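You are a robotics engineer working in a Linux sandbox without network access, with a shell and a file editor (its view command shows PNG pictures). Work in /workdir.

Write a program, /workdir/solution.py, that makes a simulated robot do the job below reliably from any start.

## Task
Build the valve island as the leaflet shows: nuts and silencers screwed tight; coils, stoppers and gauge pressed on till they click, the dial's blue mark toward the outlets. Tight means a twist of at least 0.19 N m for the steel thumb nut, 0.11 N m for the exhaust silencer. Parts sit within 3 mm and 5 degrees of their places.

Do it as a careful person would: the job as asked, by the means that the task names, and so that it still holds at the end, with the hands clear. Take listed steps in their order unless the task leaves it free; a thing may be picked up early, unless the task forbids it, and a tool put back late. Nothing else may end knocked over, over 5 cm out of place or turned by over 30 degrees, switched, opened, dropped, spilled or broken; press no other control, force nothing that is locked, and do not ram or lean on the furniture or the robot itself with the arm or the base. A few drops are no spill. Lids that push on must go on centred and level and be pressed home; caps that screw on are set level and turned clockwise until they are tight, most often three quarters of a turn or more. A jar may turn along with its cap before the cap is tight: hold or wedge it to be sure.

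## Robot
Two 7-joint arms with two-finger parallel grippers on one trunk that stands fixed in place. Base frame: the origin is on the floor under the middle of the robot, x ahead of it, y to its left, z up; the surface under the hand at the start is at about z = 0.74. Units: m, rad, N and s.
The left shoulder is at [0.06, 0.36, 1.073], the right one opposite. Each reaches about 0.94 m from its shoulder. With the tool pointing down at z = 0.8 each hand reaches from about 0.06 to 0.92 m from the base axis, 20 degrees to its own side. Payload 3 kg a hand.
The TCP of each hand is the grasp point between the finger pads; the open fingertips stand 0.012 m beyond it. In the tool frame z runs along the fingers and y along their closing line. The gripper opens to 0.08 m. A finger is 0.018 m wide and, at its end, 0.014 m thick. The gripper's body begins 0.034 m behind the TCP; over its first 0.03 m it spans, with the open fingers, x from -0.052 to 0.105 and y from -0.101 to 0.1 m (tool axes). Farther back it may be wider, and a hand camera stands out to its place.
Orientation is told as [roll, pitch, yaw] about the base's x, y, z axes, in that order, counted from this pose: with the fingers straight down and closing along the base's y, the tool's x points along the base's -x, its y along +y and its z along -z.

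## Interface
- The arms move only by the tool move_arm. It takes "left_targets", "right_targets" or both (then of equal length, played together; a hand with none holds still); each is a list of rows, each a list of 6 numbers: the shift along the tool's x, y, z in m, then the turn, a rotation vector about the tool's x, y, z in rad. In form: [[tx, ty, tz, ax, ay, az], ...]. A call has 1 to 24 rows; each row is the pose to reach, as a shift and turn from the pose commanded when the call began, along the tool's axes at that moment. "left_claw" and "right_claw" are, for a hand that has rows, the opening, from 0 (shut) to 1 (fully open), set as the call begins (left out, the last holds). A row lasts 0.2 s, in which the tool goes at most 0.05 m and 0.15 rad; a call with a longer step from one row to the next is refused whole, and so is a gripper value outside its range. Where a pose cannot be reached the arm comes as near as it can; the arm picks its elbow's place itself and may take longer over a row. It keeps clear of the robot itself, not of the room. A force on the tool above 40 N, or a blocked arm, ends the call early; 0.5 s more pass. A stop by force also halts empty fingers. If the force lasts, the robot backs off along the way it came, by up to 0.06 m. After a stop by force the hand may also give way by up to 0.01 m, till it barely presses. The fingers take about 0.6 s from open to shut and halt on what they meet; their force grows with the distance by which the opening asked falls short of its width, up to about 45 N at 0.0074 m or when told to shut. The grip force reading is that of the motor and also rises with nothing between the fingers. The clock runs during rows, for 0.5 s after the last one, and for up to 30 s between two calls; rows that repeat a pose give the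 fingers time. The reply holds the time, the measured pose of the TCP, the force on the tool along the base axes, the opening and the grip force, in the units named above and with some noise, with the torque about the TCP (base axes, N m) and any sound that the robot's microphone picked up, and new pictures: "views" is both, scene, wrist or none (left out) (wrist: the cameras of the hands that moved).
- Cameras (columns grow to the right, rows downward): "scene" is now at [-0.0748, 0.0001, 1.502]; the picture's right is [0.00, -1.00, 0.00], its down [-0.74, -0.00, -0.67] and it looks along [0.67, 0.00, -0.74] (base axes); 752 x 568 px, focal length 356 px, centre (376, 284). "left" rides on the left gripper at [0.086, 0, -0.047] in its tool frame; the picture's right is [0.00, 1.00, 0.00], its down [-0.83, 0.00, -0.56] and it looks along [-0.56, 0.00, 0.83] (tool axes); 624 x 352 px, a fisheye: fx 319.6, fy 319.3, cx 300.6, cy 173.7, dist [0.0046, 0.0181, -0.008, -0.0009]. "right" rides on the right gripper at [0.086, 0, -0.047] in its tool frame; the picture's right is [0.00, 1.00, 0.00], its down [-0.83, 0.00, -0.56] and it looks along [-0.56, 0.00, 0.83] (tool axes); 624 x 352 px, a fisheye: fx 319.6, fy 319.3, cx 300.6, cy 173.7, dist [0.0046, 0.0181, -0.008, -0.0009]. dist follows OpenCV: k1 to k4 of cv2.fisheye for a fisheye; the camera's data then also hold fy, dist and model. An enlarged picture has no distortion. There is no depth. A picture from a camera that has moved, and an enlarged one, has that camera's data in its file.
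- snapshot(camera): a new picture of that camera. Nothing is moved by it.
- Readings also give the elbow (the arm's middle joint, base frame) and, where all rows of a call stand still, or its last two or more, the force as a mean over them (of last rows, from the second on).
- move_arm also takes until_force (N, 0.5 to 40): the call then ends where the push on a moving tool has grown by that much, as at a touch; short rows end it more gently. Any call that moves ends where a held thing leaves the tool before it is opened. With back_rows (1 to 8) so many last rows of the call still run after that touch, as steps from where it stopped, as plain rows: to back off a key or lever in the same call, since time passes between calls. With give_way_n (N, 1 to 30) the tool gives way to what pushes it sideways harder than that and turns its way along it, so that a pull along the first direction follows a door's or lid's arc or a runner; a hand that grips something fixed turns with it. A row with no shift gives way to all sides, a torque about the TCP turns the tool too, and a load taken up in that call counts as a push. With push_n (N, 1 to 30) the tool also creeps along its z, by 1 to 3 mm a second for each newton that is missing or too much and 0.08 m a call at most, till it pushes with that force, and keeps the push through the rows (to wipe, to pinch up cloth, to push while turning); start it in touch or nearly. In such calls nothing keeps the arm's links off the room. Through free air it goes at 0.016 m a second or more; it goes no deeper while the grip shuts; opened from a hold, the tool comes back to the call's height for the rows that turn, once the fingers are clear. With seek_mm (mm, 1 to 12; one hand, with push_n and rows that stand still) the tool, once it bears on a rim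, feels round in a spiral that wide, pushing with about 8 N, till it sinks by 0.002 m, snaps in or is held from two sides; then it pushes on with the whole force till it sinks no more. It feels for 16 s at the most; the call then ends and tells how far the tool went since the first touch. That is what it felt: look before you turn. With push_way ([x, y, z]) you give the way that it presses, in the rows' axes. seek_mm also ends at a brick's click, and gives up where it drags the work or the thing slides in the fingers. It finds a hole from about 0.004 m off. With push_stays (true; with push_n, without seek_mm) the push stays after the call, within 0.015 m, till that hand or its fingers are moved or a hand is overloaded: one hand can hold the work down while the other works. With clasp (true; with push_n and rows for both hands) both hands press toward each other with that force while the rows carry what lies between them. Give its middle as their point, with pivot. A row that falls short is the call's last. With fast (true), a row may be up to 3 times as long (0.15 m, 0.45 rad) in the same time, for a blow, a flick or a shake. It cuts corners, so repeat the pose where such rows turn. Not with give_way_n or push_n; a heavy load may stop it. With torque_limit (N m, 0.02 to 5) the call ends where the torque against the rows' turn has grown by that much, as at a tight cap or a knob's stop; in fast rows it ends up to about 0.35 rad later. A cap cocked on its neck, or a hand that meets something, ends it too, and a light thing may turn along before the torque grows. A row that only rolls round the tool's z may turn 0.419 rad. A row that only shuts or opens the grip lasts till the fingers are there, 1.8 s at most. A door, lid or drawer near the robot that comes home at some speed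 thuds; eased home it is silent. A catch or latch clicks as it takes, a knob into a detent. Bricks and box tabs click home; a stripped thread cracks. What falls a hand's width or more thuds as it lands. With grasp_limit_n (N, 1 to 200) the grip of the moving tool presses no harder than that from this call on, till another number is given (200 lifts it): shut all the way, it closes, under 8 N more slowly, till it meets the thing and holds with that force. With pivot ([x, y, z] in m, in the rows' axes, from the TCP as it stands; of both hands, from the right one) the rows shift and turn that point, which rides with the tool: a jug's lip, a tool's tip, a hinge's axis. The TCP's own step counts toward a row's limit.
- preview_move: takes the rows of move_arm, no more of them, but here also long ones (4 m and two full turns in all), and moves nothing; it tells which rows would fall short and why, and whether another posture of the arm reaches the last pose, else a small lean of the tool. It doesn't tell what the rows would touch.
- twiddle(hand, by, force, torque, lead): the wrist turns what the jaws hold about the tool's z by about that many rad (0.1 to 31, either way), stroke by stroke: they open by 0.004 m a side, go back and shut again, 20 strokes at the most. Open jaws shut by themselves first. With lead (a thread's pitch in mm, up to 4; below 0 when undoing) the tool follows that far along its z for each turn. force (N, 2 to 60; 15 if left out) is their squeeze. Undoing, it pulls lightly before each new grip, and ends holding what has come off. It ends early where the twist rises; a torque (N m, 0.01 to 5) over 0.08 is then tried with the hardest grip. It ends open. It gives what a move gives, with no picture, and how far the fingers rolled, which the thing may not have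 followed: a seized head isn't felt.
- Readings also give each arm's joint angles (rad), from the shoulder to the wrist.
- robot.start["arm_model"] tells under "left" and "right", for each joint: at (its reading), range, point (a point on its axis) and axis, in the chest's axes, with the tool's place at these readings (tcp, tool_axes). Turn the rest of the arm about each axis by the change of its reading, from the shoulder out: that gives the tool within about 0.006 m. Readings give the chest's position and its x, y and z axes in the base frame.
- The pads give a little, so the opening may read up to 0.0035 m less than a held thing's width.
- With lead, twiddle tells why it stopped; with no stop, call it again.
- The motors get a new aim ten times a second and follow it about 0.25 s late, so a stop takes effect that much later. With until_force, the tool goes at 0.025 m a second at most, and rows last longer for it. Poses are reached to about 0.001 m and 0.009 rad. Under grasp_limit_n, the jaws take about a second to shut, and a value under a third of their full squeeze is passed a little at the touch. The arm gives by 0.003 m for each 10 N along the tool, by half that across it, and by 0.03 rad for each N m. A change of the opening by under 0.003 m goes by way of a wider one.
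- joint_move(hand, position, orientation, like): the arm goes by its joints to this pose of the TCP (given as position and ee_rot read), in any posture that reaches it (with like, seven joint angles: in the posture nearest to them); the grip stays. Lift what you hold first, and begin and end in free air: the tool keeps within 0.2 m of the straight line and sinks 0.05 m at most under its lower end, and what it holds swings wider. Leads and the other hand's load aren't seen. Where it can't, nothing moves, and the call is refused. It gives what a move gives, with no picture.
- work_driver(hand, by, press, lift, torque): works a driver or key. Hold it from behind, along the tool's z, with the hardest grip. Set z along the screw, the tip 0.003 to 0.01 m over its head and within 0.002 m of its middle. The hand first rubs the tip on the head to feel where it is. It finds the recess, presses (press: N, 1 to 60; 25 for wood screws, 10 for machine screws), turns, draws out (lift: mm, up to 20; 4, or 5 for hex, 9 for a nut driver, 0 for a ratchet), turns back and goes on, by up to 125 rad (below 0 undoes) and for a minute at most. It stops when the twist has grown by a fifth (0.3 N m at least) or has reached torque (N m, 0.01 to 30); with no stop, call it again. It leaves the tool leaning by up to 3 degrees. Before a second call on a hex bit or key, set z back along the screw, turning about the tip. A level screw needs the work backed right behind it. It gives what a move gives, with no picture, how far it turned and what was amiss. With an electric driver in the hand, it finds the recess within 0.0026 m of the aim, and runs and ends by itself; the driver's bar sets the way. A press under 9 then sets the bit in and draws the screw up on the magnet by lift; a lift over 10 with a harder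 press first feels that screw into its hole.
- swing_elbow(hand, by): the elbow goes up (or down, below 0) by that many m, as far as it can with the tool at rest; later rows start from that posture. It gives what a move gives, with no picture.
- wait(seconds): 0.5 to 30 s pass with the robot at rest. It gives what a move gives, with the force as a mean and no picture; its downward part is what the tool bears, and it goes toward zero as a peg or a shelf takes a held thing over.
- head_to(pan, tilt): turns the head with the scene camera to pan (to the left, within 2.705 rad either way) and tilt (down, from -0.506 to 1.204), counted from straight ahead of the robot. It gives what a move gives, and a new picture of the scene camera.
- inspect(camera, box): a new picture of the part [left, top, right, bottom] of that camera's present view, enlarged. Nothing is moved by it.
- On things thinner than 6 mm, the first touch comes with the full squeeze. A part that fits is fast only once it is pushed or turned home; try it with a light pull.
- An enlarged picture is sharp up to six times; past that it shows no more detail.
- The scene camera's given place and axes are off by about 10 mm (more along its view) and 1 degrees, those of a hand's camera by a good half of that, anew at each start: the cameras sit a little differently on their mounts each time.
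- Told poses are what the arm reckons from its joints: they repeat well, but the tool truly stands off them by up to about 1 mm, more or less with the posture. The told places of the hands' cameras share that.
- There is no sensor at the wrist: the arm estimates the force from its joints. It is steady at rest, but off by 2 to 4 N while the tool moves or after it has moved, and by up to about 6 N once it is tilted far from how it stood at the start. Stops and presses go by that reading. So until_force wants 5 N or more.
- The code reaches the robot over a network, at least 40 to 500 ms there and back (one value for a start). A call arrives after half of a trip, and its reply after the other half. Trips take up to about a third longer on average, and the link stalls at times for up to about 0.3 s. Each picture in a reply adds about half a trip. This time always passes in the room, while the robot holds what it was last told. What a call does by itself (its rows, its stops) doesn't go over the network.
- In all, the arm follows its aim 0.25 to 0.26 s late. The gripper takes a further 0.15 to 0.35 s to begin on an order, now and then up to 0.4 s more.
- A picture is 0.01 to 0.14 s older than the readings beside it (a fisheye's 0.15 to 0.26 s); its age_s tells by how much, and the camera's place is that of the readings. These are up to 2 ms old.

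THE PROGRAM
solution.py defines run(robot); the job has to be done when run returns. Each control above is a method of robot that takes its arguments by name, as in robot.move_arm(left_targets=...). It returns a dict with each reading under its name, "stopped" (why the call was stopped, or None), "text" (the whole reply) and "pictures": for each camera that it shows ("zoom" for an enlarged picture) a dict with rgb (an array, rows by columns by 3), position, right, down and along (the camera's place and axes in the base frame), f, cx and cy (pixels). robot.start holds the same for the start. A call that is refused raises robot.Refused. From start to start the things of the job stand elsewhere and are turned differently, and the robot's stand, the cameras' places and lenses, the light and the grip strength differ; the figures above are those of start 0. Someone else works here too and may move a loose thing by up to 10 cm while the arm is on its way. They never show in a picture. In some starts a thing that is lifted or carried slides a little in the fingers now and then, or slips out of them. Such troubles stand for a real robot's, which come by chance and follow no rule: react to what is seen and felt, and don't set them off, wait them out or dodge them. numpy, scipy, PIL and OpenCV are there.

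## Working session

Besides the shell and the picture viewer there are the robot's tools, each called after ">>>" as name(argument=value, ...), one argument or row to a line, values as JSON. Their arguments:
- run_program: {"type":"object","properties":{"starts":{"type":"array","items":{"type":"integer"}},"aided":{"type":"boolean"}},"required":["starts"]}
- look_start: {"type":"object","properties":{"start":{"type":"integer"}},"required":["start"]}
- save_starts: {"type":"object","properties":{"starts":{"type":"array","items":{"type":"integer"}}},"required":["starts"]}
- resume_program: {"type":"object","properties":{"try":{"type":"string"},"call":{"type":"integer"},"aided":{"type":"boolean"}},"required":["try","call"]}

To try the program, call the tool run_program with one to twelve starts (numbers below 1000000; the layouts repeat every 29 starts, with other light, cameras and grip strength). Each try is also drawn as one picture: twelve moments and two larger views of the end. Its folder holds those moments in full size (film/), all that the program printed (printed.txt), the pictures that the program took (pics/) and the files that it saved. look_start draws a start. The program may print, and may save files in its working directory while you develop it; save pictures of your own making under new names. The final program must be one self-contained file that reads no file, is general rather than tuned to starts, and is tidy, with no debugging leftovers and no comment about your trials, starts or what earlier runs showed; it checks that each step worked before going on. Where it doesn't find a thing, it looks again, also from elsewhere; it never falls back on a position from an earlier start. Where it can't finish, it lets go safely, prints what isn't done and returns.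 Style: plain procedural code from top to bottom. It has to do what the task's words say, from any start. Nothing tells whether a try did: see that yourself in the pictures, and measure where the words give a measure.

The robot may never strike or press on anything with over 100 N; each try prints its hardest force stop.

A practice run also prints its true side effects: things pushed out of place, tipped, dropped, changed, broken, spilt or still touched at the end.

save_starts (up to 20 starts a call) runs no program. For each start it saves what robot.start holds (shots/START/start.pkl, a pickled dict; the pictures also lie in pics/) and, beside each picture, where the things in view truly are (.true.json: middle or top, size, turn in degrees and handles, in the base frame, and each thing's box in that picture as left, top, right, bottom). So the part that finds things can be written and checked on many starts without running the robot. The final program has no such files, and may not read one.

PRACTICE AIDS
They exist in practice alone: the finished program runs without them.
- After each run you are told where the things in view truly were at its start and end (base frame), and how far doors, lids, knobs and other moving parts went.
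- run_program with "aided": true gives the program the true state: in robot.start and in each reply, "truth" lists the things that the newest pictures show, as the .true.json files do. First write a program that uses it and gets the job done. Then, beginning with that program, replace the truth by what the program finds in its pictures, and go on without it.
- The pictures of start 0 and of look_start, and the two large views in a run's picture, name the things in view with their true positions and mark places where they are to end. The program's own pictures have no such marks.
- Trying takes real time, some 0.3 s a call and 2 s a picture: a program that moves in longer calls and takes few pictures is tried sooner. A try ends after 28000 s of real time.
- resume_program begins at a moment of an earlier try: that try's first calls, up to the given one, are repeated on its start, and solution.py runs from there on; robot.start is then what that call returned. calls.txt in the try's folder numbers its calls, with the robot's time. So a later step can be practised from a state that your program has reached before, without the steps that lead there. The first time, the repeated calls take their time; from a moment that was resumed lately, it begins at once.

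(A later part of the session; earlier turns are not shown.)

```bash
cd /workdir; ls; wc -l src/*; ls runs | tail -20
```

```text
base0.py
build.py
cal004.npy
cal1.pkl
col.pkl
dat.py
dev
ed.py
fake.py
lay.py
lg.py
lib.py
meas1.py
meas2.py
meas3.py
mont.py
par.sh
pics
runs
shots
solution.py
src
start0
t1.py
t10.py
t11.py
t12.py
t13.py
t14.py
t15.py
t16.py
t17.py
t18.py
t19.py
t2.py
t20.py
t21.py
t22.py
t23.py
t24.py
t3.py
t4.py
t5.py
t6.py
t7.py
t8.py
t9.py
v
vw.py
  125 src/a_base.py
  225 src/b_models.py
  507 src/c_vision.py
  314 src/d_arm.py
  173 src/e_look.py
  206 src/f_plan.py
  238 src/g_act.py
  177 src/h_job.py
 1965 total
009_start4
009_start5
009_start7
010_start4
010_start9
011_start6
011_start8
011_start9
012_start8
013_start11
013_start14
013_start15
013_start17
013_start18
013_start19
014_start0
014_start10
014_start19
014_start5
014_start8
```

```bash
cd /workdir; cat src/a_base.py src/b_models.py
```

```text
"""Build the valve island: valves, clamp bar, nuts, silencers, coils, stoppers, gauge.

Every thing on the bench has a small solid model, which is matched to the
pictures first by its colours and then by its edges. The same models give a
height map that keeps the hands clear. A part that cannot be taken from above
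by a hand that also reaches its seat is first stood up on a free spot.

Poses are 4 x 4 matrices in the base frame; lengths are in metres, except in
the model tables, which are in millimetres.
"""
from dataclasses import dataclass
from types import SimpleNamespace

import cv2
import numpy as np
from scipy.optimize import least_squares
from scipy.spatial.transform import Rotation

MM = 0.001
DEG = np.pi / 180
MM_DEG = np.repeat([MM, DEG], 3)
TABLE = 0.74
HANDS = ("left", "right")
UP = np.array([0.0, 0.0, 1.0])

# What is known during a run: the robot, its readings, the cameras and the things.
S = SimpleNamespace()


class Trouble(Exception):
    """A step did not work; the text tells what was seen or felt."""


@dataclass(eq=False)
class Thing:
    """Something on the bench. Its pose is None while it is not found; a fitted part has a seat on the manifold."""
    kind: str
    pose: np.ndarray = None
    seat: np.ndarray = None


def log(*words): pass  # DEV
# ---------------------------------------------------------------- geometry

def frame(position=(0, 0, 0), rotation=np.eye(3)):
    """Pose, or array of poses, from positions and rotation matrices."""
    position, rotation = np.asarray(position, float), np.asarray(rotation, float)
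    pose = np.zeros(np.broadcast_shapes(position.shape[:-1], rotation.shape[:-2]) + (4, 4))
    pose[..., :3, :3], pose[..., :3, 3], pose[..., 3, 3] = rotation, position, 1
    return pose


def shift(x=0.0, y=0.0, z=0.0):
    return frame(np.stack(np.broadcast_arrays(x, y, z), -1))


def turn(x=0.0, y=0.0, z=0.0):
    """Pure rotation by the rotation vector (x, y, z)."""
    vector = np.stack(np.broadcast_arrays(x, y, z), -1).astype(float)
    matrices = Rotation.from_rotvec(vector.reshape(-1, 3)).as_matrix()
    return frame(rotation=matrices.reshape(vector.shape + (3,)))


def twist(six):
    """Pose from a shift and a rotation vector."""
    six = np.moveaxis(np.asarray(six, float), -1, 0)
    return shift(*six[:3]) @ turn(*six[3:])


def untwist(pose):
    turns = Rotation.from_matrix(pose[..., :3, :3].reshape(-1, 3, 3)).as_rotvec()
    return np.concatenate([pose[..., :3, 3], turns.reshape(pose.shape[:-2] + (3,))], -1)


def inverse(pose):
    back = np.swapaxes(pose[..., :3, :3], -1, -2)
    return frame(-(back @ pose[..., :3, 3:])[..., 0], back)


def moved(pose, points):
    """Points (n, 3) as carried by a pose or by each of an array of poses."""
    return points @ np.swapaxes(pose[..., :3, :3], -1, -2) + pose[..., None, :3, 3]


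def length(vectors):
    return np.linalg.norm(vectors, axis=-1)


def unit(vectors):
    return vectors / np.maximum(length(vectors), 1e-12)[..., None]


def tilt(pose):
    """Angle between a pose's z axis and the vertical."""
    return np.arccos(np.clip(pose[..., 2, 2], -1, 1))


def heading(pose):
    return np.arctan2(pose[..., 1, 0], pose[..., 0, 0])


def wrapped(angle):
    return (angle + np.pi) % (2 * np.pi) - np.pi


def blend(start, end, share):
    """Poses on the straight way from start to end."""
    return start @ twist(np.multiply.outer(share, untwist(inverse(start) @ end)))


def grid(*axes):
    return [a.ravel() for a in np.meshgrid(*axes, indexing="ij")]


def circle(count):
    return np.arange(count) * 2 * np.pi / count


def cells(low, high, spacing):
    """Middles of equal cells, no wider than spacing, that fill low..high."""
    count = max(1, int(np.ceil((high - low) / spacing)))
    return low + (np.arange(count) + 0.5) * (high - low) / count


DOWN = turn(y=np.pi)
# ---------------------------------------------------------------- models (millimetres)

def drum(z0, z1, r0, r1, paint, x=0, y=0, exact=True):
    """Cylinder or cone frustum along z. Only exact solids lend their edges to a fit."""
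    r = max(r0, r1)
    return SimpleNamespace(low=np.array([x - r, y - r, z0]) * MM, high=np.array([x + r, y + r, z1]) * MM,
                           radii=(r0 * MM, r1 * MM), paint=paint, exact=exact and paint != "plain")


def block(x, y, z, paint):
    low, high = np.array([x, y, z], float).T * MM
    return SimpleNamespace(low=low, high=high, radii=None, paint=paint, exact=paint != "plain")


# The manifold's origin lies on its top face, amid the gaskets; +y points away from the outlets.
PLATE = 26 * MM
STATIONS = (-60, -20, 20, 60)
STUDS = (-102, 102)
EXHAUSTS = (-95, 95)
AUXILIARIES = (-48, 48)
STUD_ROW, PORT_ROW, STEM, MARK = -14, -66, 14, 10.5

# The leaflet's steps: each part and its seat, which is the pose of its foot on the manifold.
SEATS = [(kind, shift(x * MM, y * MM, z * MM)) for kind, xs, y, z in (
    ("valve", STATIONS, 0, 0), ("bar", (0,), STUD_ROW, 30), ("nut", STUDS, STUD_ROW, 38),
    ("silencer", EXHAUSTS, PORT_ROW, -9), ("coil", STATIONS, STEM, 30), ("stopper", AUXILIARIES, PORT_ROW, -10),
    ("gauge", (0,), PORT_ROW, -10)) for x in xs]
SCREWS, CLIPS = ("nut", "silencer"), ("coil", "stopper", "gauge")

LEAFLET_LEAN = 30 * DEG
WALLS = np.array([0.375, -0.68])  # back and right wall, from midway between the mats

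# A part's origin is the middle of its foot; +z is up when it is fitted.
SOLIDS = {
    "manifold": [block((-122, 122), (-93, 36.6), (-0.5, 0), "white"),
                 block((-121.9, 121.9), (-92.9, 36.5), (-26, -0.5), "plain")]
    + [block((x - 11, x + 11), (-27, 27), (0, 0.05), "black") for x in STATIONS]
    + [drum(0, 8.5, 2.5, 2.5, "plain", x, y) for x in STATIONS for y in (-20, 20)]
    + [drum(0, 50, 4, 4, "plain", x, STUD_ROW) for x in STUDS]
    + [drum(0, 0.05, r, r, "hole", x, PORT_ROW) for x, r in ((-95, 7), (-48, 4.5), (0, 5.5), (48, 4.5), (95, 7))]
    + [block((x - 4, x + 4), (-100, -93), (-17, -9), "plain") for x in STATIONS],
    "valve": [block((-11.85, 11.85), (-27.8, 27.8), (0, 29.7), "blue"),
              block((-11.9, 11.9), (-20, 20), (13.7, 25.3), "white"),
              drum(29.7, 44.3, 4.5, 4.5, "steel", 0, STEM), drum(44.3, 45.8, 4.5, 3.3, "steel", 0, STEM)],
    "bar": [block((-114, 114), (-9, 9), (0, 8), "orange")]
    + [drum(-0.05, 8.05, 4.75, 4.75, "hole", x) for x in STUDS],
    "nut": [drum(0, 2.2, 9, 9, "steel"), drum(2.2, 13, 7.5, 7.5, "steel"), drum(13, 25, 12.4, 12.4, "steel"),
            drum(-0.05, 0, 4.6, 4.6, "hole")],
    "silencer": [drum(0, 2.2, 5, 6.4, "brass"), drum(2.2, 9, 6.4, 6.4, "brass"),
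                 drum(9, 15, 12, 12, "brass", exact=False), drum(15, 37, 10.3, 10.3, "brown"),
                 drum(37, 39.7, 10.3, 8.7, "brown")],
    "coil": [drum(0, 7.5, 12, 12, "black"), drum(7.5, 14, 12, 12, "band"), drum(14, 23, 12, 12, "black"),
             drum(23, 24.6, 12, 10.8, "gloss"), drum(24.6, 25.3, 2.7, 2.7, "brass")],
    "stopper": [drum(0, 1.3, 2.8, 4, "red"), drum(1.3, 9.7, 4, 4, "red"), drum(9.7, 24.5, 7.4, 7.4, "red"),
                drum(24.5, 25.5, 7.4, 6.8, "red")],
    "gauge": [drum(0, 1.3, 3.8, 5, "brass"), drum(1.3, 10, 5, 5, "brass"), drum(10, 18, 7.5, 7.5, "brass"),
              drum(18, 19.5, 18.5, 20, "black"), drum(19.5, 34.5, 20, 20, "black"), drum(34.5, 36, 20, 18.3, "black"),
              drum(36, 36.05, 18, 18, "white"), drum(36.05, 36.1, 3.5, 3.5, "blue", 0, -MARK, exact=False)],
    "left mat": [block((-140, 140), (-120, 120), (0, 8), "beige")]
    + [drum(8, 14, 3, 3, "plain", 0, y) for y in (-84, -28, 28, 84)],
    "right mat": [block((-140, 140), (-120, 120), (0, 8), "green")]
    + [drum(8, 14, 11, 11, "white", 90, y) for y in (-70, 0, 70)]
    + [drum(8, 14, 9, 9, "white", 16, y) for y in (0, 70)]
    + [drum(8, 18, 4, 4, "plain", -61, y) for y in (0, 70)],
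    "leaflet": [block((0, 2), (-210, 210), (0, 297), "print")],
    "leaflet foot": [block((0, 0.1), (-210, 210), (0, 70), "white"), block((0, 0.1), (-235, 235), (-25, 0), "tinted")]
    + [block((0, 0.1), y, (0, 70), "tinted") for y in ((-235, -210), (210, 235))],
}

# Boxes (x, y, z, spacing of check points) round the hand's body, its camera and its flange, in the tool frame.
HAND_BODY = [((-17, 17), (-101, 101), (-52, -34), 8), ((-32, 32), (-104, 104), (-110, -62), 16),
             ((-53, -30), (-30, 30), (-95, -42), 10), ((72, 100), (-22, 22), (-60, -44), 9),
             ((30, 114), (-22, 22), (-95, -66), 14), ((-50, 50), (-50, 50), (-170, -105), 25)]


def scatter(area, spacing):
    """Two columns of numbers in 0..1 that spread points evenly over an area."""
    k = np.arange(max(3, int(area / spacing ** 2))) + 0.5
    return k / len(k), k * 0.618034 % 1


def surface(solid, spacing):
    """Points on a solid, their normals and the area that each stands for."""
    low, high = solid.low, solid.high
    patches = []
    if solid.radii is None:
        for axis, side in zip(*grid([0, 1, 2], [0, 1])):
            area = np.delete(high - low, axis).prod()
            shares = np.insert(np.stack(scatter(area, spacing), 1), axis, side, 1)
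            patches.append((low + shares * (high - low), (2 * side - 1) * np.eye(3)[axis], area))
    else:
        (r0, r1), rise, middle = solid.radii, high[2] - low[2], (low + high) * [0.5, 0.5, 0]
        for radii, heights, outward, upward, area in (
                ((r0, r1), (low[2], high[2]), rise, r0 - r1, np.pi * (r0 + r1) * np.hypot(rise, r0 - r1)),
                ((0, r0), (low[2], low[2]), 0, -1, np.pi * r0 ** 2),
                ((0, r1), (high[2], high[2]), 0, 1, np.pi * r1 ** 2)):
            share, around = scatter(area, spacing)
            out = np.stack([np.cos(2 * np.pi * around), np.sin(2 * np.pi * around), 0 * around], 1)
            radius = np.sqrt(np.interp(share, [0, 1], np.square(radii)))
            points = middle + out * radius[:, None] + np.outer(np.interp(share, [0, 1], heights), UP)
            patches.append((points, unit(outward * out + upward * UP), area))
    return (np.vstack([p for p, _, _ in patches]), np.vstack([np.broadcast_to(n, p.shape) for p, n, _ in patches]),
            np.concatenate([np.full(len(p), area / len(p)) for p, _, area in patches]))


def rims(solid, spacing):
    """Points on a solid's sharp edges, and the edges' directions there."""
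    low, high = solid.low, solid.high
    lines = []
    if solid.radii is None:
        for axis in np.flatnonzero(high - low > MM):
            spans = [[low[k], high[k]] for k in range(3)]
            spans[axis] = cells(low[axis] + 0.5 * MM, high[axis] - 0.5 * MM, spacing)
            lines.append((np.stack(grid(*spans), 1), np.eye(3)[axis]))
    else:
        for z, r in zip((low[2], high[2]), solid.radii):
            angle = circle(max(16, int(2 * np.pi * r / spacing)))
            out = np.stack([np.cos(angle), np.sin(angle), 0 * angle], 1)
            lines.append(((low + high) * [0.5, 0.5, 0] + r * out + z * UP, np.cross(UP, out)))
    return np.vstack([p for p, _ in lines]), np.vstack([np.broadcast_to(t, p.shape) for p, t in lines])


def pierce(solid, eye, rays):
    """Distance along each ray to a solid (infinite for a miss) and the normal there."""
    rays = np.where(abs(rays) < 1e-9, 1e-9, rays)
    bounds = (solid.low - eye) / rays, (solid.high - eye) / rays
    enter, leave = np.minimum(*bounds), np.maximum(*bounds)
    if solid.radii is None:
        depth = enter.max(1)
        normals = -np.sign(rays) * (enter == depth[:, None])
        return np.where((depth < leave.min(1)) & (depth > 0), depth, np.inf), normals
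    slope = (solid.radii[1] - solid.radii[0]) / (solid.high[2] - solid.low[2])
    off = (eye - (solid.low + solid.high) / 2)[..., :2]
    radius = solid.radii[0] + slope * (eye[..., 2] - solid.low[2])
    a = (rays[:, :2] ** 2).sum(1) - (slope * rays[:, 2]) ** 2
    b = (rays[:, :2] * off).sum(1) - slope * radius * rays[:, 2]
    c = (off ** 2).sum(-1) - radius ** 2
    root = b * b - a * c
    side = (-b - np.sqrt(np.maximum(root, 0))) / np.where(abs(a) < 1e-15, 1e-15, a)
    cap = enter[:, 2]
    on_cap = (a * cap + 2 * b) * cap + c <= 0
    on_side = (root > 0) & (side > cap) & (side < leave[:, 2])
    depth = np.where(on_cap, cap, np.where(on_side, side, np.inf))
    normals = unit(np.c_[unit(off + side[:, None] * rays[:, :2]), np.full(len(rays), -slope)])
    normals[on_cap] = -np.sign(rays[on_cap, 2:]) * UP
    return np.where(depth > 0, depth, np.inf), normals


def passing(low, high, eye, rays):
    """Numbers of the rays that pass through the ball round a box."""
    to_middle = (low + high) / 2 - eye
    miss = (to_middle ** 2).sum(-1) - np.einsum("...k,...k", to_middle, rays) ** 2
    return np.flatnonzero(miss < ((high - low) ** 2).sum() / 4)


def bounds(solids):
    return np.min([solid.low for solid in solids], 0), np.max([solid.high for solid in solids], 0)


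def cast(bodies, eye, rays):
    """What rays meet first among (solids, pose) pairs: distance, body number, paint and normal."""
    depth, body = np.full(len(rays), np.inf), np.full(len(rays), -1)
    paint, normal = np.full(len(rays), "", "U6"), np.zeros((len(rays), 3))
    for number, (solids, pose) in enumerate(bodies):
        local_eye, local_rays = (eye - pose[:3, 3]) @ pose[:3, :3], rays @ pose[:3, :3]
        close = passing(*bounds(solids), local_eye, local_rays)
        local_eye, local_rays = np.broadcast_to(local_eye, rays.shape)[close], local_rays[close]
        for solid in solids if len(close) else ():
            near = passing(solid.low, solid.high, local_eye, local_rays)
            new, normals = pierce(solid, local_eye[near], local_rays[near])
            first = new < depth[close[near]]
            hit = close[near[first]]
            depth[hit], body[hit], paint[hit] = new[first], number, solid.paint
            normal[hit] = normals[first] @ pose[:3, :3].T
    return depth, body, paint, normal


SHAPES = {}
SIGHTLINES = unit(surface(block((-9, 9), (-9, 9), (-9, 9), ""), 4 * MM)[0])


def shape(kind):
    """Samples of a model: its skin for the map, coloured points for searching, edges for fitting."""
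    if kind not in SHAPES:
        solids = SOLIDS[kind]
        low, high = bounds(solids)
        spacing = min(np.sqrt(sum(surface(s, 1.0)[2].sum() for s in solids) / 500), 8 * MM)
        samples = [surface(s, spacing) for s in solids]
        points, normals, areas = (np.concatenate(column) for column in zip(*samples))
        paints = np.concatenate([[s.paint] * len(sample[2]) for s, sample in zip(solids, samples)])
        rays = np.repeat(SIGHTLINES, len(points), 0)
        starts = np.tile(points + 0.01 * MM * normals, (len(SIGHTLINES), 1)) - rays
        open_air = cast([(solids, np.eye(4))], starts, rays)[0].reshape(len(SIGHTLINES), -1) > 1 - 0.01 * MM
        shown = open_air * areas
        seen = shown.max(0) > 0
        edges = [rims(s, spacing / 2.5) for s in solids if s.exact]
        skin = np.vstack([surface(s, 1.1 * MM)[0] for s in solids] + [rims(s, MM)[0] for s in solids])
        SHAPES[kind] = SimpleNamespace(
            middle=(low + high) / 2, radius=length(high - low) / 2, height=high[2], spacing=spacing, skin=skin,
            hull=np.vstack([rims(s, spacing * 1.5)[0] for s in solids if s.paint != "hole"]).astype(np.float32),
            points=points[seen], normals=normals[seen], paints=paints[seen], shown=shown[:, seen].astype(np.float32),
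            edges=np.vstack([p for p, _ in edges]), tangents=np.vstack([t for _, t in edges]))
    return SHAPES[kind]


def middle_of(thing):
    return moved(thing.pose, shape(thing.kind).middle[None])[0]


def fitted(kind=None):
    return [part for part in S.parts if part.seat is not None and kind in (None, part.kind)]


def loose(kind=None):
    return [part for part in S.parts if part.seat is None and kind in (None, part.kind)]


def occupant(seat):
    return next((part for part in fitted() if length((part.seat - seat)[:2, 3]) < MM), None)


def on_manifold(part):
    low, high = bounds(SOLIDS["manifold"][:1])
    middle = moved(inverse(S.manifold.pose), middle_of(part)[None])[0]
    return (middle[:2] > low[:2]).all() and (middle[:2] < high[:2]).all()
```

```bash
cd /workdir; cat src/d_arm.py
```

```text
# ---------------------------------------------------------------- arm kinematics

PARKED = {"left": shift(0.36, 0.52, 1.06) @ DOWN, "right": shift(0.37, -0.43, 1.06) @ DOWN}


def other_hand(hand):
    return HANDS[hand == "left"]


def arm_frames(hand, joints):
    """Tool poses, joint axes and joint places for joint angles (n, 7)."""
    model = S.arm_model[hand]
    rotation = np.tile(np.eye(3), (len(joints), 1, 1))
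    offset = np.tile(S.chest, (len(joints), 1))
    axes, places = [], []
    for axis, point, angle in zip(model.axis, model.point, (joints - model.at).T):
        axes.append(rotation @ axis)
        places.append(rotation @ point + offset)
        cross = np.cross(np.eye(3), axis)
        angle = angle[:, None, None]
        rotation = rotation @ (np.eye(3) + np.sin(angle) * cross + (1 - np.cos(angle)) * (cross @ cross))
        offset = places[-1] - rotation @ point
    tool = frame(rotation @ model.tcp + offset, rotation @ model.tool_axes.T)
    return tool, np.stack(axes, 1), np.stack(places, 1)


def joint_room(hand):
    """Usable joint ranges: short of the stops and of the fully stretched elbow."""
    low, high = S.arm_model[hand].range.T + np.array([[0.1], [-0.1]])
    low[3] = 0.53
    return low, high


def solve_from(hand, goals, joints):
    """Damped least-squares inverse kinematics from given first guesses."""
    low, high = joint_room(hand)
    joints = np.clip(joints, low, high)
    busy = np.arange(len(goals))
    reached = np.zeros(len(goals), bool)
    for step in range(45):
        now = joints[busy]
        tool, axes, places = arm_frames(hand, now)
        miss = goals[busy, :3, 3] - tool[:, :3, 3]
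        skew = untwist(goals[busy] @ inverse(tool))[:, 3:]
        error = np.concatenate([miss, 0.3 * skew], 1)
        reached[busy] = length(error) < 0.4 * MM
        jacobian = np.concatenate([np.cross(axes, tool[:, None, :3, 3] - places), 0.3 * axes], 2)
        relax = np.maximum(low + 0.35 - now, 0) - np.maximum(now - high + 0.35, 0)
        relax[:, 2] -= 0.15 * now[:, 2]
        relax *= step < 15
        error -= (relax[:, None] @ jacobian)[:, 0]
        jacobian *= np.where((now <= low) | (now >= high), 0.3, 1)[..., None]
        square = np.swapaxes(jacobian, 1, 2) @ jacobian + 1e-4 * np.eye(6)
        change = (jacobian @ np.linalg.solve(square, error[..., None]))[..., 0] + relax
        change *= np.minimum(1, 0.5 / np.maximum(abs(change).max(1), 1e-9))[:, None]
        go_on = ~reached[busy] | (step < 12)
        joints[busy[go_on]] = np.clip(now + change, low, high)[go_on]
        busy = busy[go_on]
        if not len(busy):
            break
    return joints, reached


def posture_cost(hand, joints):
    """Near zero for an easy posture; grows near the stops and with a swung elbow."""
    low, high = joint_room(hand)
    near_stop = np.maximum(0, 0.4 - np.minimum(joints - low, high - joints)) / 0.4
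    return (near_stop ** 2).sum(1) + 0.5 * joints[:, 2] ** 2 + 0.1 * joints[:, 4] ** 2


def postures(hand, goals):
    """Joint angles for each goal and their cost, which is infinite out of reach."""
    model = S.arm_model[hand]
    best, cost = np.tile(model.at, (len(goals), 1)), np.full(len(goals), np.inf)
    away = goals[:, :3, 3] - shoulder(hand)
    wrist = length(away - 0.207 * goals[:, :3, 2])
    guess = np.tile([0, 0.5, 0, 1.7, 0, 0.9, 0], (len(goals), 1))
    guess[:, 0] = np.arctan2(away[:, 1], away[:, 0]) * model.axis[0, 2]
    tool, axes, _ = arm_frames(hand, guess)
    roll = (untwist(goals @ inverse(tool))[:, 3:] * axes[:, 6]).sum(1)
    middle = model.range[6].mean()
    roll = wrapped(roll - middle)
    for swing, other_way in ((0, 0), (0, 1), (0.9, 0), (-0.9, 0)):
        todo = np.flatnonzero((cost > 1) & (wrist < 0.81) & ((abs(roll) > 2.2) | (not other_way)))
        if not len(todo):
            continue
        guess[:, 6] = middle + roll - other_way * 2 * np.pi * np.sign(roll)
        guess[:, 2], guess[:, 4] = swing, -swing
        joints, reached = solve_from(hand, goals[todo], guess[todo])
        new = np.where(reached & arm_is_clear(hand, joints), posture_cost(hand, joints), np.inf)
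        better = new < cost[todo]
        best[todo[better]], cost[todo[better]] = joints[better], new[better]
    return best, cost


# ---------------------------------------------------------------- keeping clear

MAP_CORNER = np.array([0.1, -1.0])
MAP_SIZE = (1200, 2000)
MARGINS = (1, 2, 4, 7, 12)


def map_cell(points):
    """Flat index of the 1 mm map cell under each point."""
    row = np.clip(((points[..., 0] - MAP_CORNER[0]) / MM).astype(int), 0, MAP_SIZE[0] - 1)
    column = np.clip(((points[..., 1] - MAP_CORNER[1]) / MM).astype(int), 0, MAP_SIZE[1] - 1)
    return row * MAP_SIZE[1] + column


def height_map(things):
    heights = np.full(MAP_SIZE, TABLE, np.float32)
    for thing in things:
        if thing.pose is not None:
            points = moved(thing.pose, shape(thing.kind).skin)
            np.maximum.at(heights.reshape(-1), map_cell(points), points[:, 2].astype(np.float32))
    return cv2.morphologyEx(heights, cv2.MORPH_CLOSE, np.ones((3, 3), np.uint8))


def bench_middle():
    return (S.mats[0].pose[:2, 3] + S.mats[1].pose[:2, 3]) / 2


def shoulder(hand):
    return S.chest + S.arm_model[hand].point[0]


def chart(without=()):
    """Make the height map of the bench, and copies of it widened by each margin."""
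    heights = height_map([t for t in S.things if t not in without])
    if S.leaflet.pose is not None:
        back, right = ((bench_middle() + WALLS - MAP_CORNER) / MM).astype(int)
        heights[back:], heights[:, :max(right, 0)] = 2.0, 2.0
    S.heights = heights.reshape(-1)
    S.widened = [cv2.dilate(heights, cv2.getStructuringElement(cv2.MORPH_ELLIPSE, (2 * m + 1,) * 2)).reshape(-1)
                 for m in MARGINS]
    S.roomy = cv2.dilate(heights, np.ones((41, 41), np.uint8)).reshape(-1)


def box_points(x, y, z, spacing):
    """Points on the faces, edges and corners of a box given in millimetres."""
    axes = [np.linspace(a, b, max(2, int(np.ceil((b - a) / spacing)) + 1)) for a, b in (x, y, z)]
    points = np.stack(grid(*axes), 1)
    outer = ((points == points.min(0)) | (points == points.max(0))).any(1)
    return points[outer] * MM


def hand_points(opening, closing):
    """Outline of the hand, with all that the fingers sweep between two openings."""
    outer, inner = opening / 2 / MM, closing / 2 / MM
    finger = np.vstack([box_points((-9, 9), (inner, outer + 15), (-9, 11.5), 6),
                        box_points((-10, 10), (outer + 12, outer + 21), (-18, -17), 7),
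                        box_points((-11, 11), (outer + 12, outer + 27), (-27, -25), 7)])
    return np.vstack([finger, finger * [1, -1, 1]] + [box_points(*box) for box in HAND_BODY])


def clearance(poses, points):
    """The widest margin (mm) that points carried by each pose keep sideways; 0 if none."""
    margin = np.zeros(len(poses))
    for first in range(0, len(poses), 200):
        world = moved(poses[first:first + 200].astype(np.float32), points.astype(np.float32))
        cell = map_cell(world)
        for width, heights in zip(MARGINS, S.widened):
            margin[first:first + 200][(world[..., 2] - heights[cell]).min(1) > 0.7 * MM] = width
    return margin


def arm_is_clear(hand, joints):
    """Whether wrist and forearm stay off the bench, the things on it and the other, parked hand."""
    tool, axes, places = arm_frames(hand, joints)
    wrist, elbow = places[:, 5], places[:, 3]
    middles = np.stack([wrist + 0.06 * axes[:, 5], wrist - 0.06 * axes[:, 5], places[:, 6],
                        wrist + 0.3 * (elbow - wrist), wrist + 0.6 * (elbow - wrist), elbow], 1)
    ball = unit(np.array([d for d in zip(*grid([-1, 0, 1], [-1, 0, 1], [-1, 0])) if any(d)], float))
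    points = (middles[:, :, None] + 0.06 * ball).reshape(len(joints), -1, 3)
    own = np.concatenate([middles, moved(tool, np.outer([-0.06], UP))], 1)
    parked = moved(PARKED[other_hand(hand)], np.outer([-0.04, -0.2], UP))
    apart = length(own[:, :, None] - parked).min((1, 2)) > 0.3
    return apart & (points[..., 2] > S.roomy[map_cell(points)]).all(1)


# ---------------------------------------------------------------- moving

def note(reply):
    """Keep the readings of a reply."""
    for hand in HANDS:
        angles = Rotation.from_euler("xyz", reply[hand + "_ee_rot"]).as_matrix()
        S.tool[hand] = frame(reply[hand + "_position"], angles) @ DOWN
        S.joints[hand] = np.array(reply[hand + "_joint angles"])
        S.width[hand] = reply[hand + "_width"]
        if S.held[hand]:
            S.held[hand].part.pose = S.tool[hand] @ S.held[hand].pose
    S.heard += [line for line in reply["text"].splitlines() if line.startswith("heard")]
    return reply


def play(hand, poses, opening=None, **options):
    """One call of move_arm through these tool poses. Tracks the commanded pose, which a stop leaves on the way."""
    way = np.concatenate([S.aim[hand][None], poses])
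    options[hand + "_targets"] = untwist(inverse(way[0]) @ poses).tolist()
    if opening is not None:
        options[hand + "_claw"] = float(np.clip(opening / 0.08, 0, 1))
    reply = note(S.robot.move_arm(**options))
    aim, stop = poses[-1], reply["stopped"] or ""
    if stop:
        passed = blend(way[:-1], way[1:], np.linspace(0, 1, 41)).reshape(-1, 4, 4)
        aim = passed[np.argmin(length(untwist(inverse(passed) @ S.tool[hand]) / MM_DEG))]
    S.aim[hand] = S.tool[hand] if "push_n" in options or "measured" in stop or off_goal(hand, aim) else aim
    return reply


def trim(hand):
    """In free air, count the tool's standing error toward the commanded pose, so that later moves make up for it."""
    error = untwist(inverse(S.aim[hand]) @ S.tool[hand]).reshape(2, 3)
    gain = np.maximum(0.3, 1 - np.array([0.5 * MM, 0.3 * DEG]) / np.maximum(length(error), 1e-9))
    S.aim[hand] = S.aim[hand] @ twist((error * gain[:, None]).ravel())


def rows_along(way, speed):
    """Even rows along a way of poses, and for each the index of the pose that it has passed."""
    steps = untwist(inverse(way[:-1]) @ way[1:])
    effort = np.r_[0, np.cumsum(np.maximum(length(steps[:, :3]) / speed, length(steps[:, 3:]) / 0.14) + 1e-9)]
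    marks = np.interp(np.linspace(0, effort[-1], int(effort[-1]) + 2)[1:], effort, np.arange(len(way)))
    passed = np.minimum(marks.astype(int), len(steps) - 1)
    return way[passed] @ twist(steps[passed] * (marks - passed)[:, None]), passed


def follow(hand, way, speed=0.046, opening=None, **options):
    """Go along a way of poses and come to rest at its end."""
    while True:
        poses, passed = rows_along(np.concatenate([S.aim[hand][None], way]), speed)
        if len(poses) <= 21:
            return play(hand, np.concatenate([poses, poses[-1:]]), opening, **options)
        reply = play(hand, poses[:20], opening, **options)
        if reply["stopped"] or "out of reach" in reply["text"]:
            return reply
        way = way[passed[19]:]


def off_goal(hand, goal):
    off = untwist(inverse(goal) @ S.tool[hand])
    return length(off[:3]) > 3 * MM or length(off[3:]) > 0.03


def glide(hand, goal, speed=0.046, opening=None):
    """Straight move through free air."""
    for _ in range(2):
        stop = follow(hand, goal[None], speed, opening)["stopped"]
        if stop:
            raise Trouble(f"the {hand} hand was stopped on its way ({stop})")
        if not off_goal(hand, goal):
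            return trim(hand)
        log("off goal", untwist(inverse(goal) @ S.tool[hand]) / MM_DEG)  # DEV
    raise Trouble(f"the {hand} hand did not arrive")


def touch(hand, goal, force=6.0):
    """Slow straight move that ends at a touch. Tells whether it did."""
    return bool(follow(hand, goal[None], 4 * MM, until_force=force)["stopped"])


def set_fingers(hand, opening, force=None, rows=1):
    options = {} if force is None else {"grasp_limit_n": force}
    return play(hand, np.tile(S.aim[hand], (rows, 1, 1)), opening, **options)


def free_way(hand, goal, joints, points):
    """A way to the goal: straight for the joints, and arched as high as it must be."""
    share = np.linspace(0, 1, 61)[1:]
    way = arm_frames(hand, S.joints[hand] + np.outer(share, joints - S.joints[hand]))[0]
    way = way @ blend(np.eye(4), inverse(way[-1]) @ goal, share)
    inward = unit((shoulder(hand) - way[:, :3, 3]) * [1, 1, 0])
    arch = np.minimum(1, np.minimum(share, 1 - share) / 0.15)[:, None]
    best, most = way, -1
    for rise, pull in ((0, 0), (0.03, 0.01), (0.03, 0.06), (0.07, 0.03), (0.07, 0.12), (0.13, 0.1), (0.1, 0.2)):
        arched = frame(arch * (rise * UP + pull * inward)) @ way
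        margins = clearance(shift(z=-10 * MM) @ arched, points)
        worth = np.sort(margins)[:12].sum()
        if worth > most:
            best, most = arched, worth
        if margins.min() >= min(MARGINS[-1], max(margins[[0, -1]].min(), 1)):
            return arched
    return best


def travel(hand, goal, joints=None, opening=None):
    """Take the hand, and what it holds, clear of everything to a pose in free air."""
    if joints is None:
        found, cost = postures(hand, goal[None])
        if np.isinf(cost[0]):
            raise Trouble(f"the {hand} hand cannot reach a pose that it needs")
        joints = found[0]
    if goal is not PARKED[hand]:
        park(other_hand(hand))
    held = S.held[hand]
    chart(without=[held.part] if held else [])
    points = hand_points(max(S.width[hand], opening or 0), S.width[hand])
    if held:
        points = np.vstack([points, moved(held.pose, shape(held.part.kind).points)])
    reply = follow(hand, free_way(hand, goal, joints, points), opening=opening)
    if reply["stopped"]:
        raise Trouble(f"the {hand} hand was stopped on its way ({reply['stopped']})")
    if off_goal(hand, goal) or abs(S.joints[hand] - joints).max() > 0.7:
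        angles = Rotation.from_matrix((goal @ DOWN)[:3, :3]).as_euler("xyz")
        note(S.robot.joint_move(hand=hand, position=goal[:3, 3].tolist(), orientation=angles.tolist(),
                                like=joints.tolist()))
        S.aim[hand] = S.tool[hand] if off_goal(hand, goal) else goal
        if off_goal(hand, goal):
            raise Trouble(f"the {hand} hand did not arrive")
    trim(hand)


def park(hand):
    if off_goal(hand, PARKED[hand]):
        travel(hand, PARKED[hand])
```

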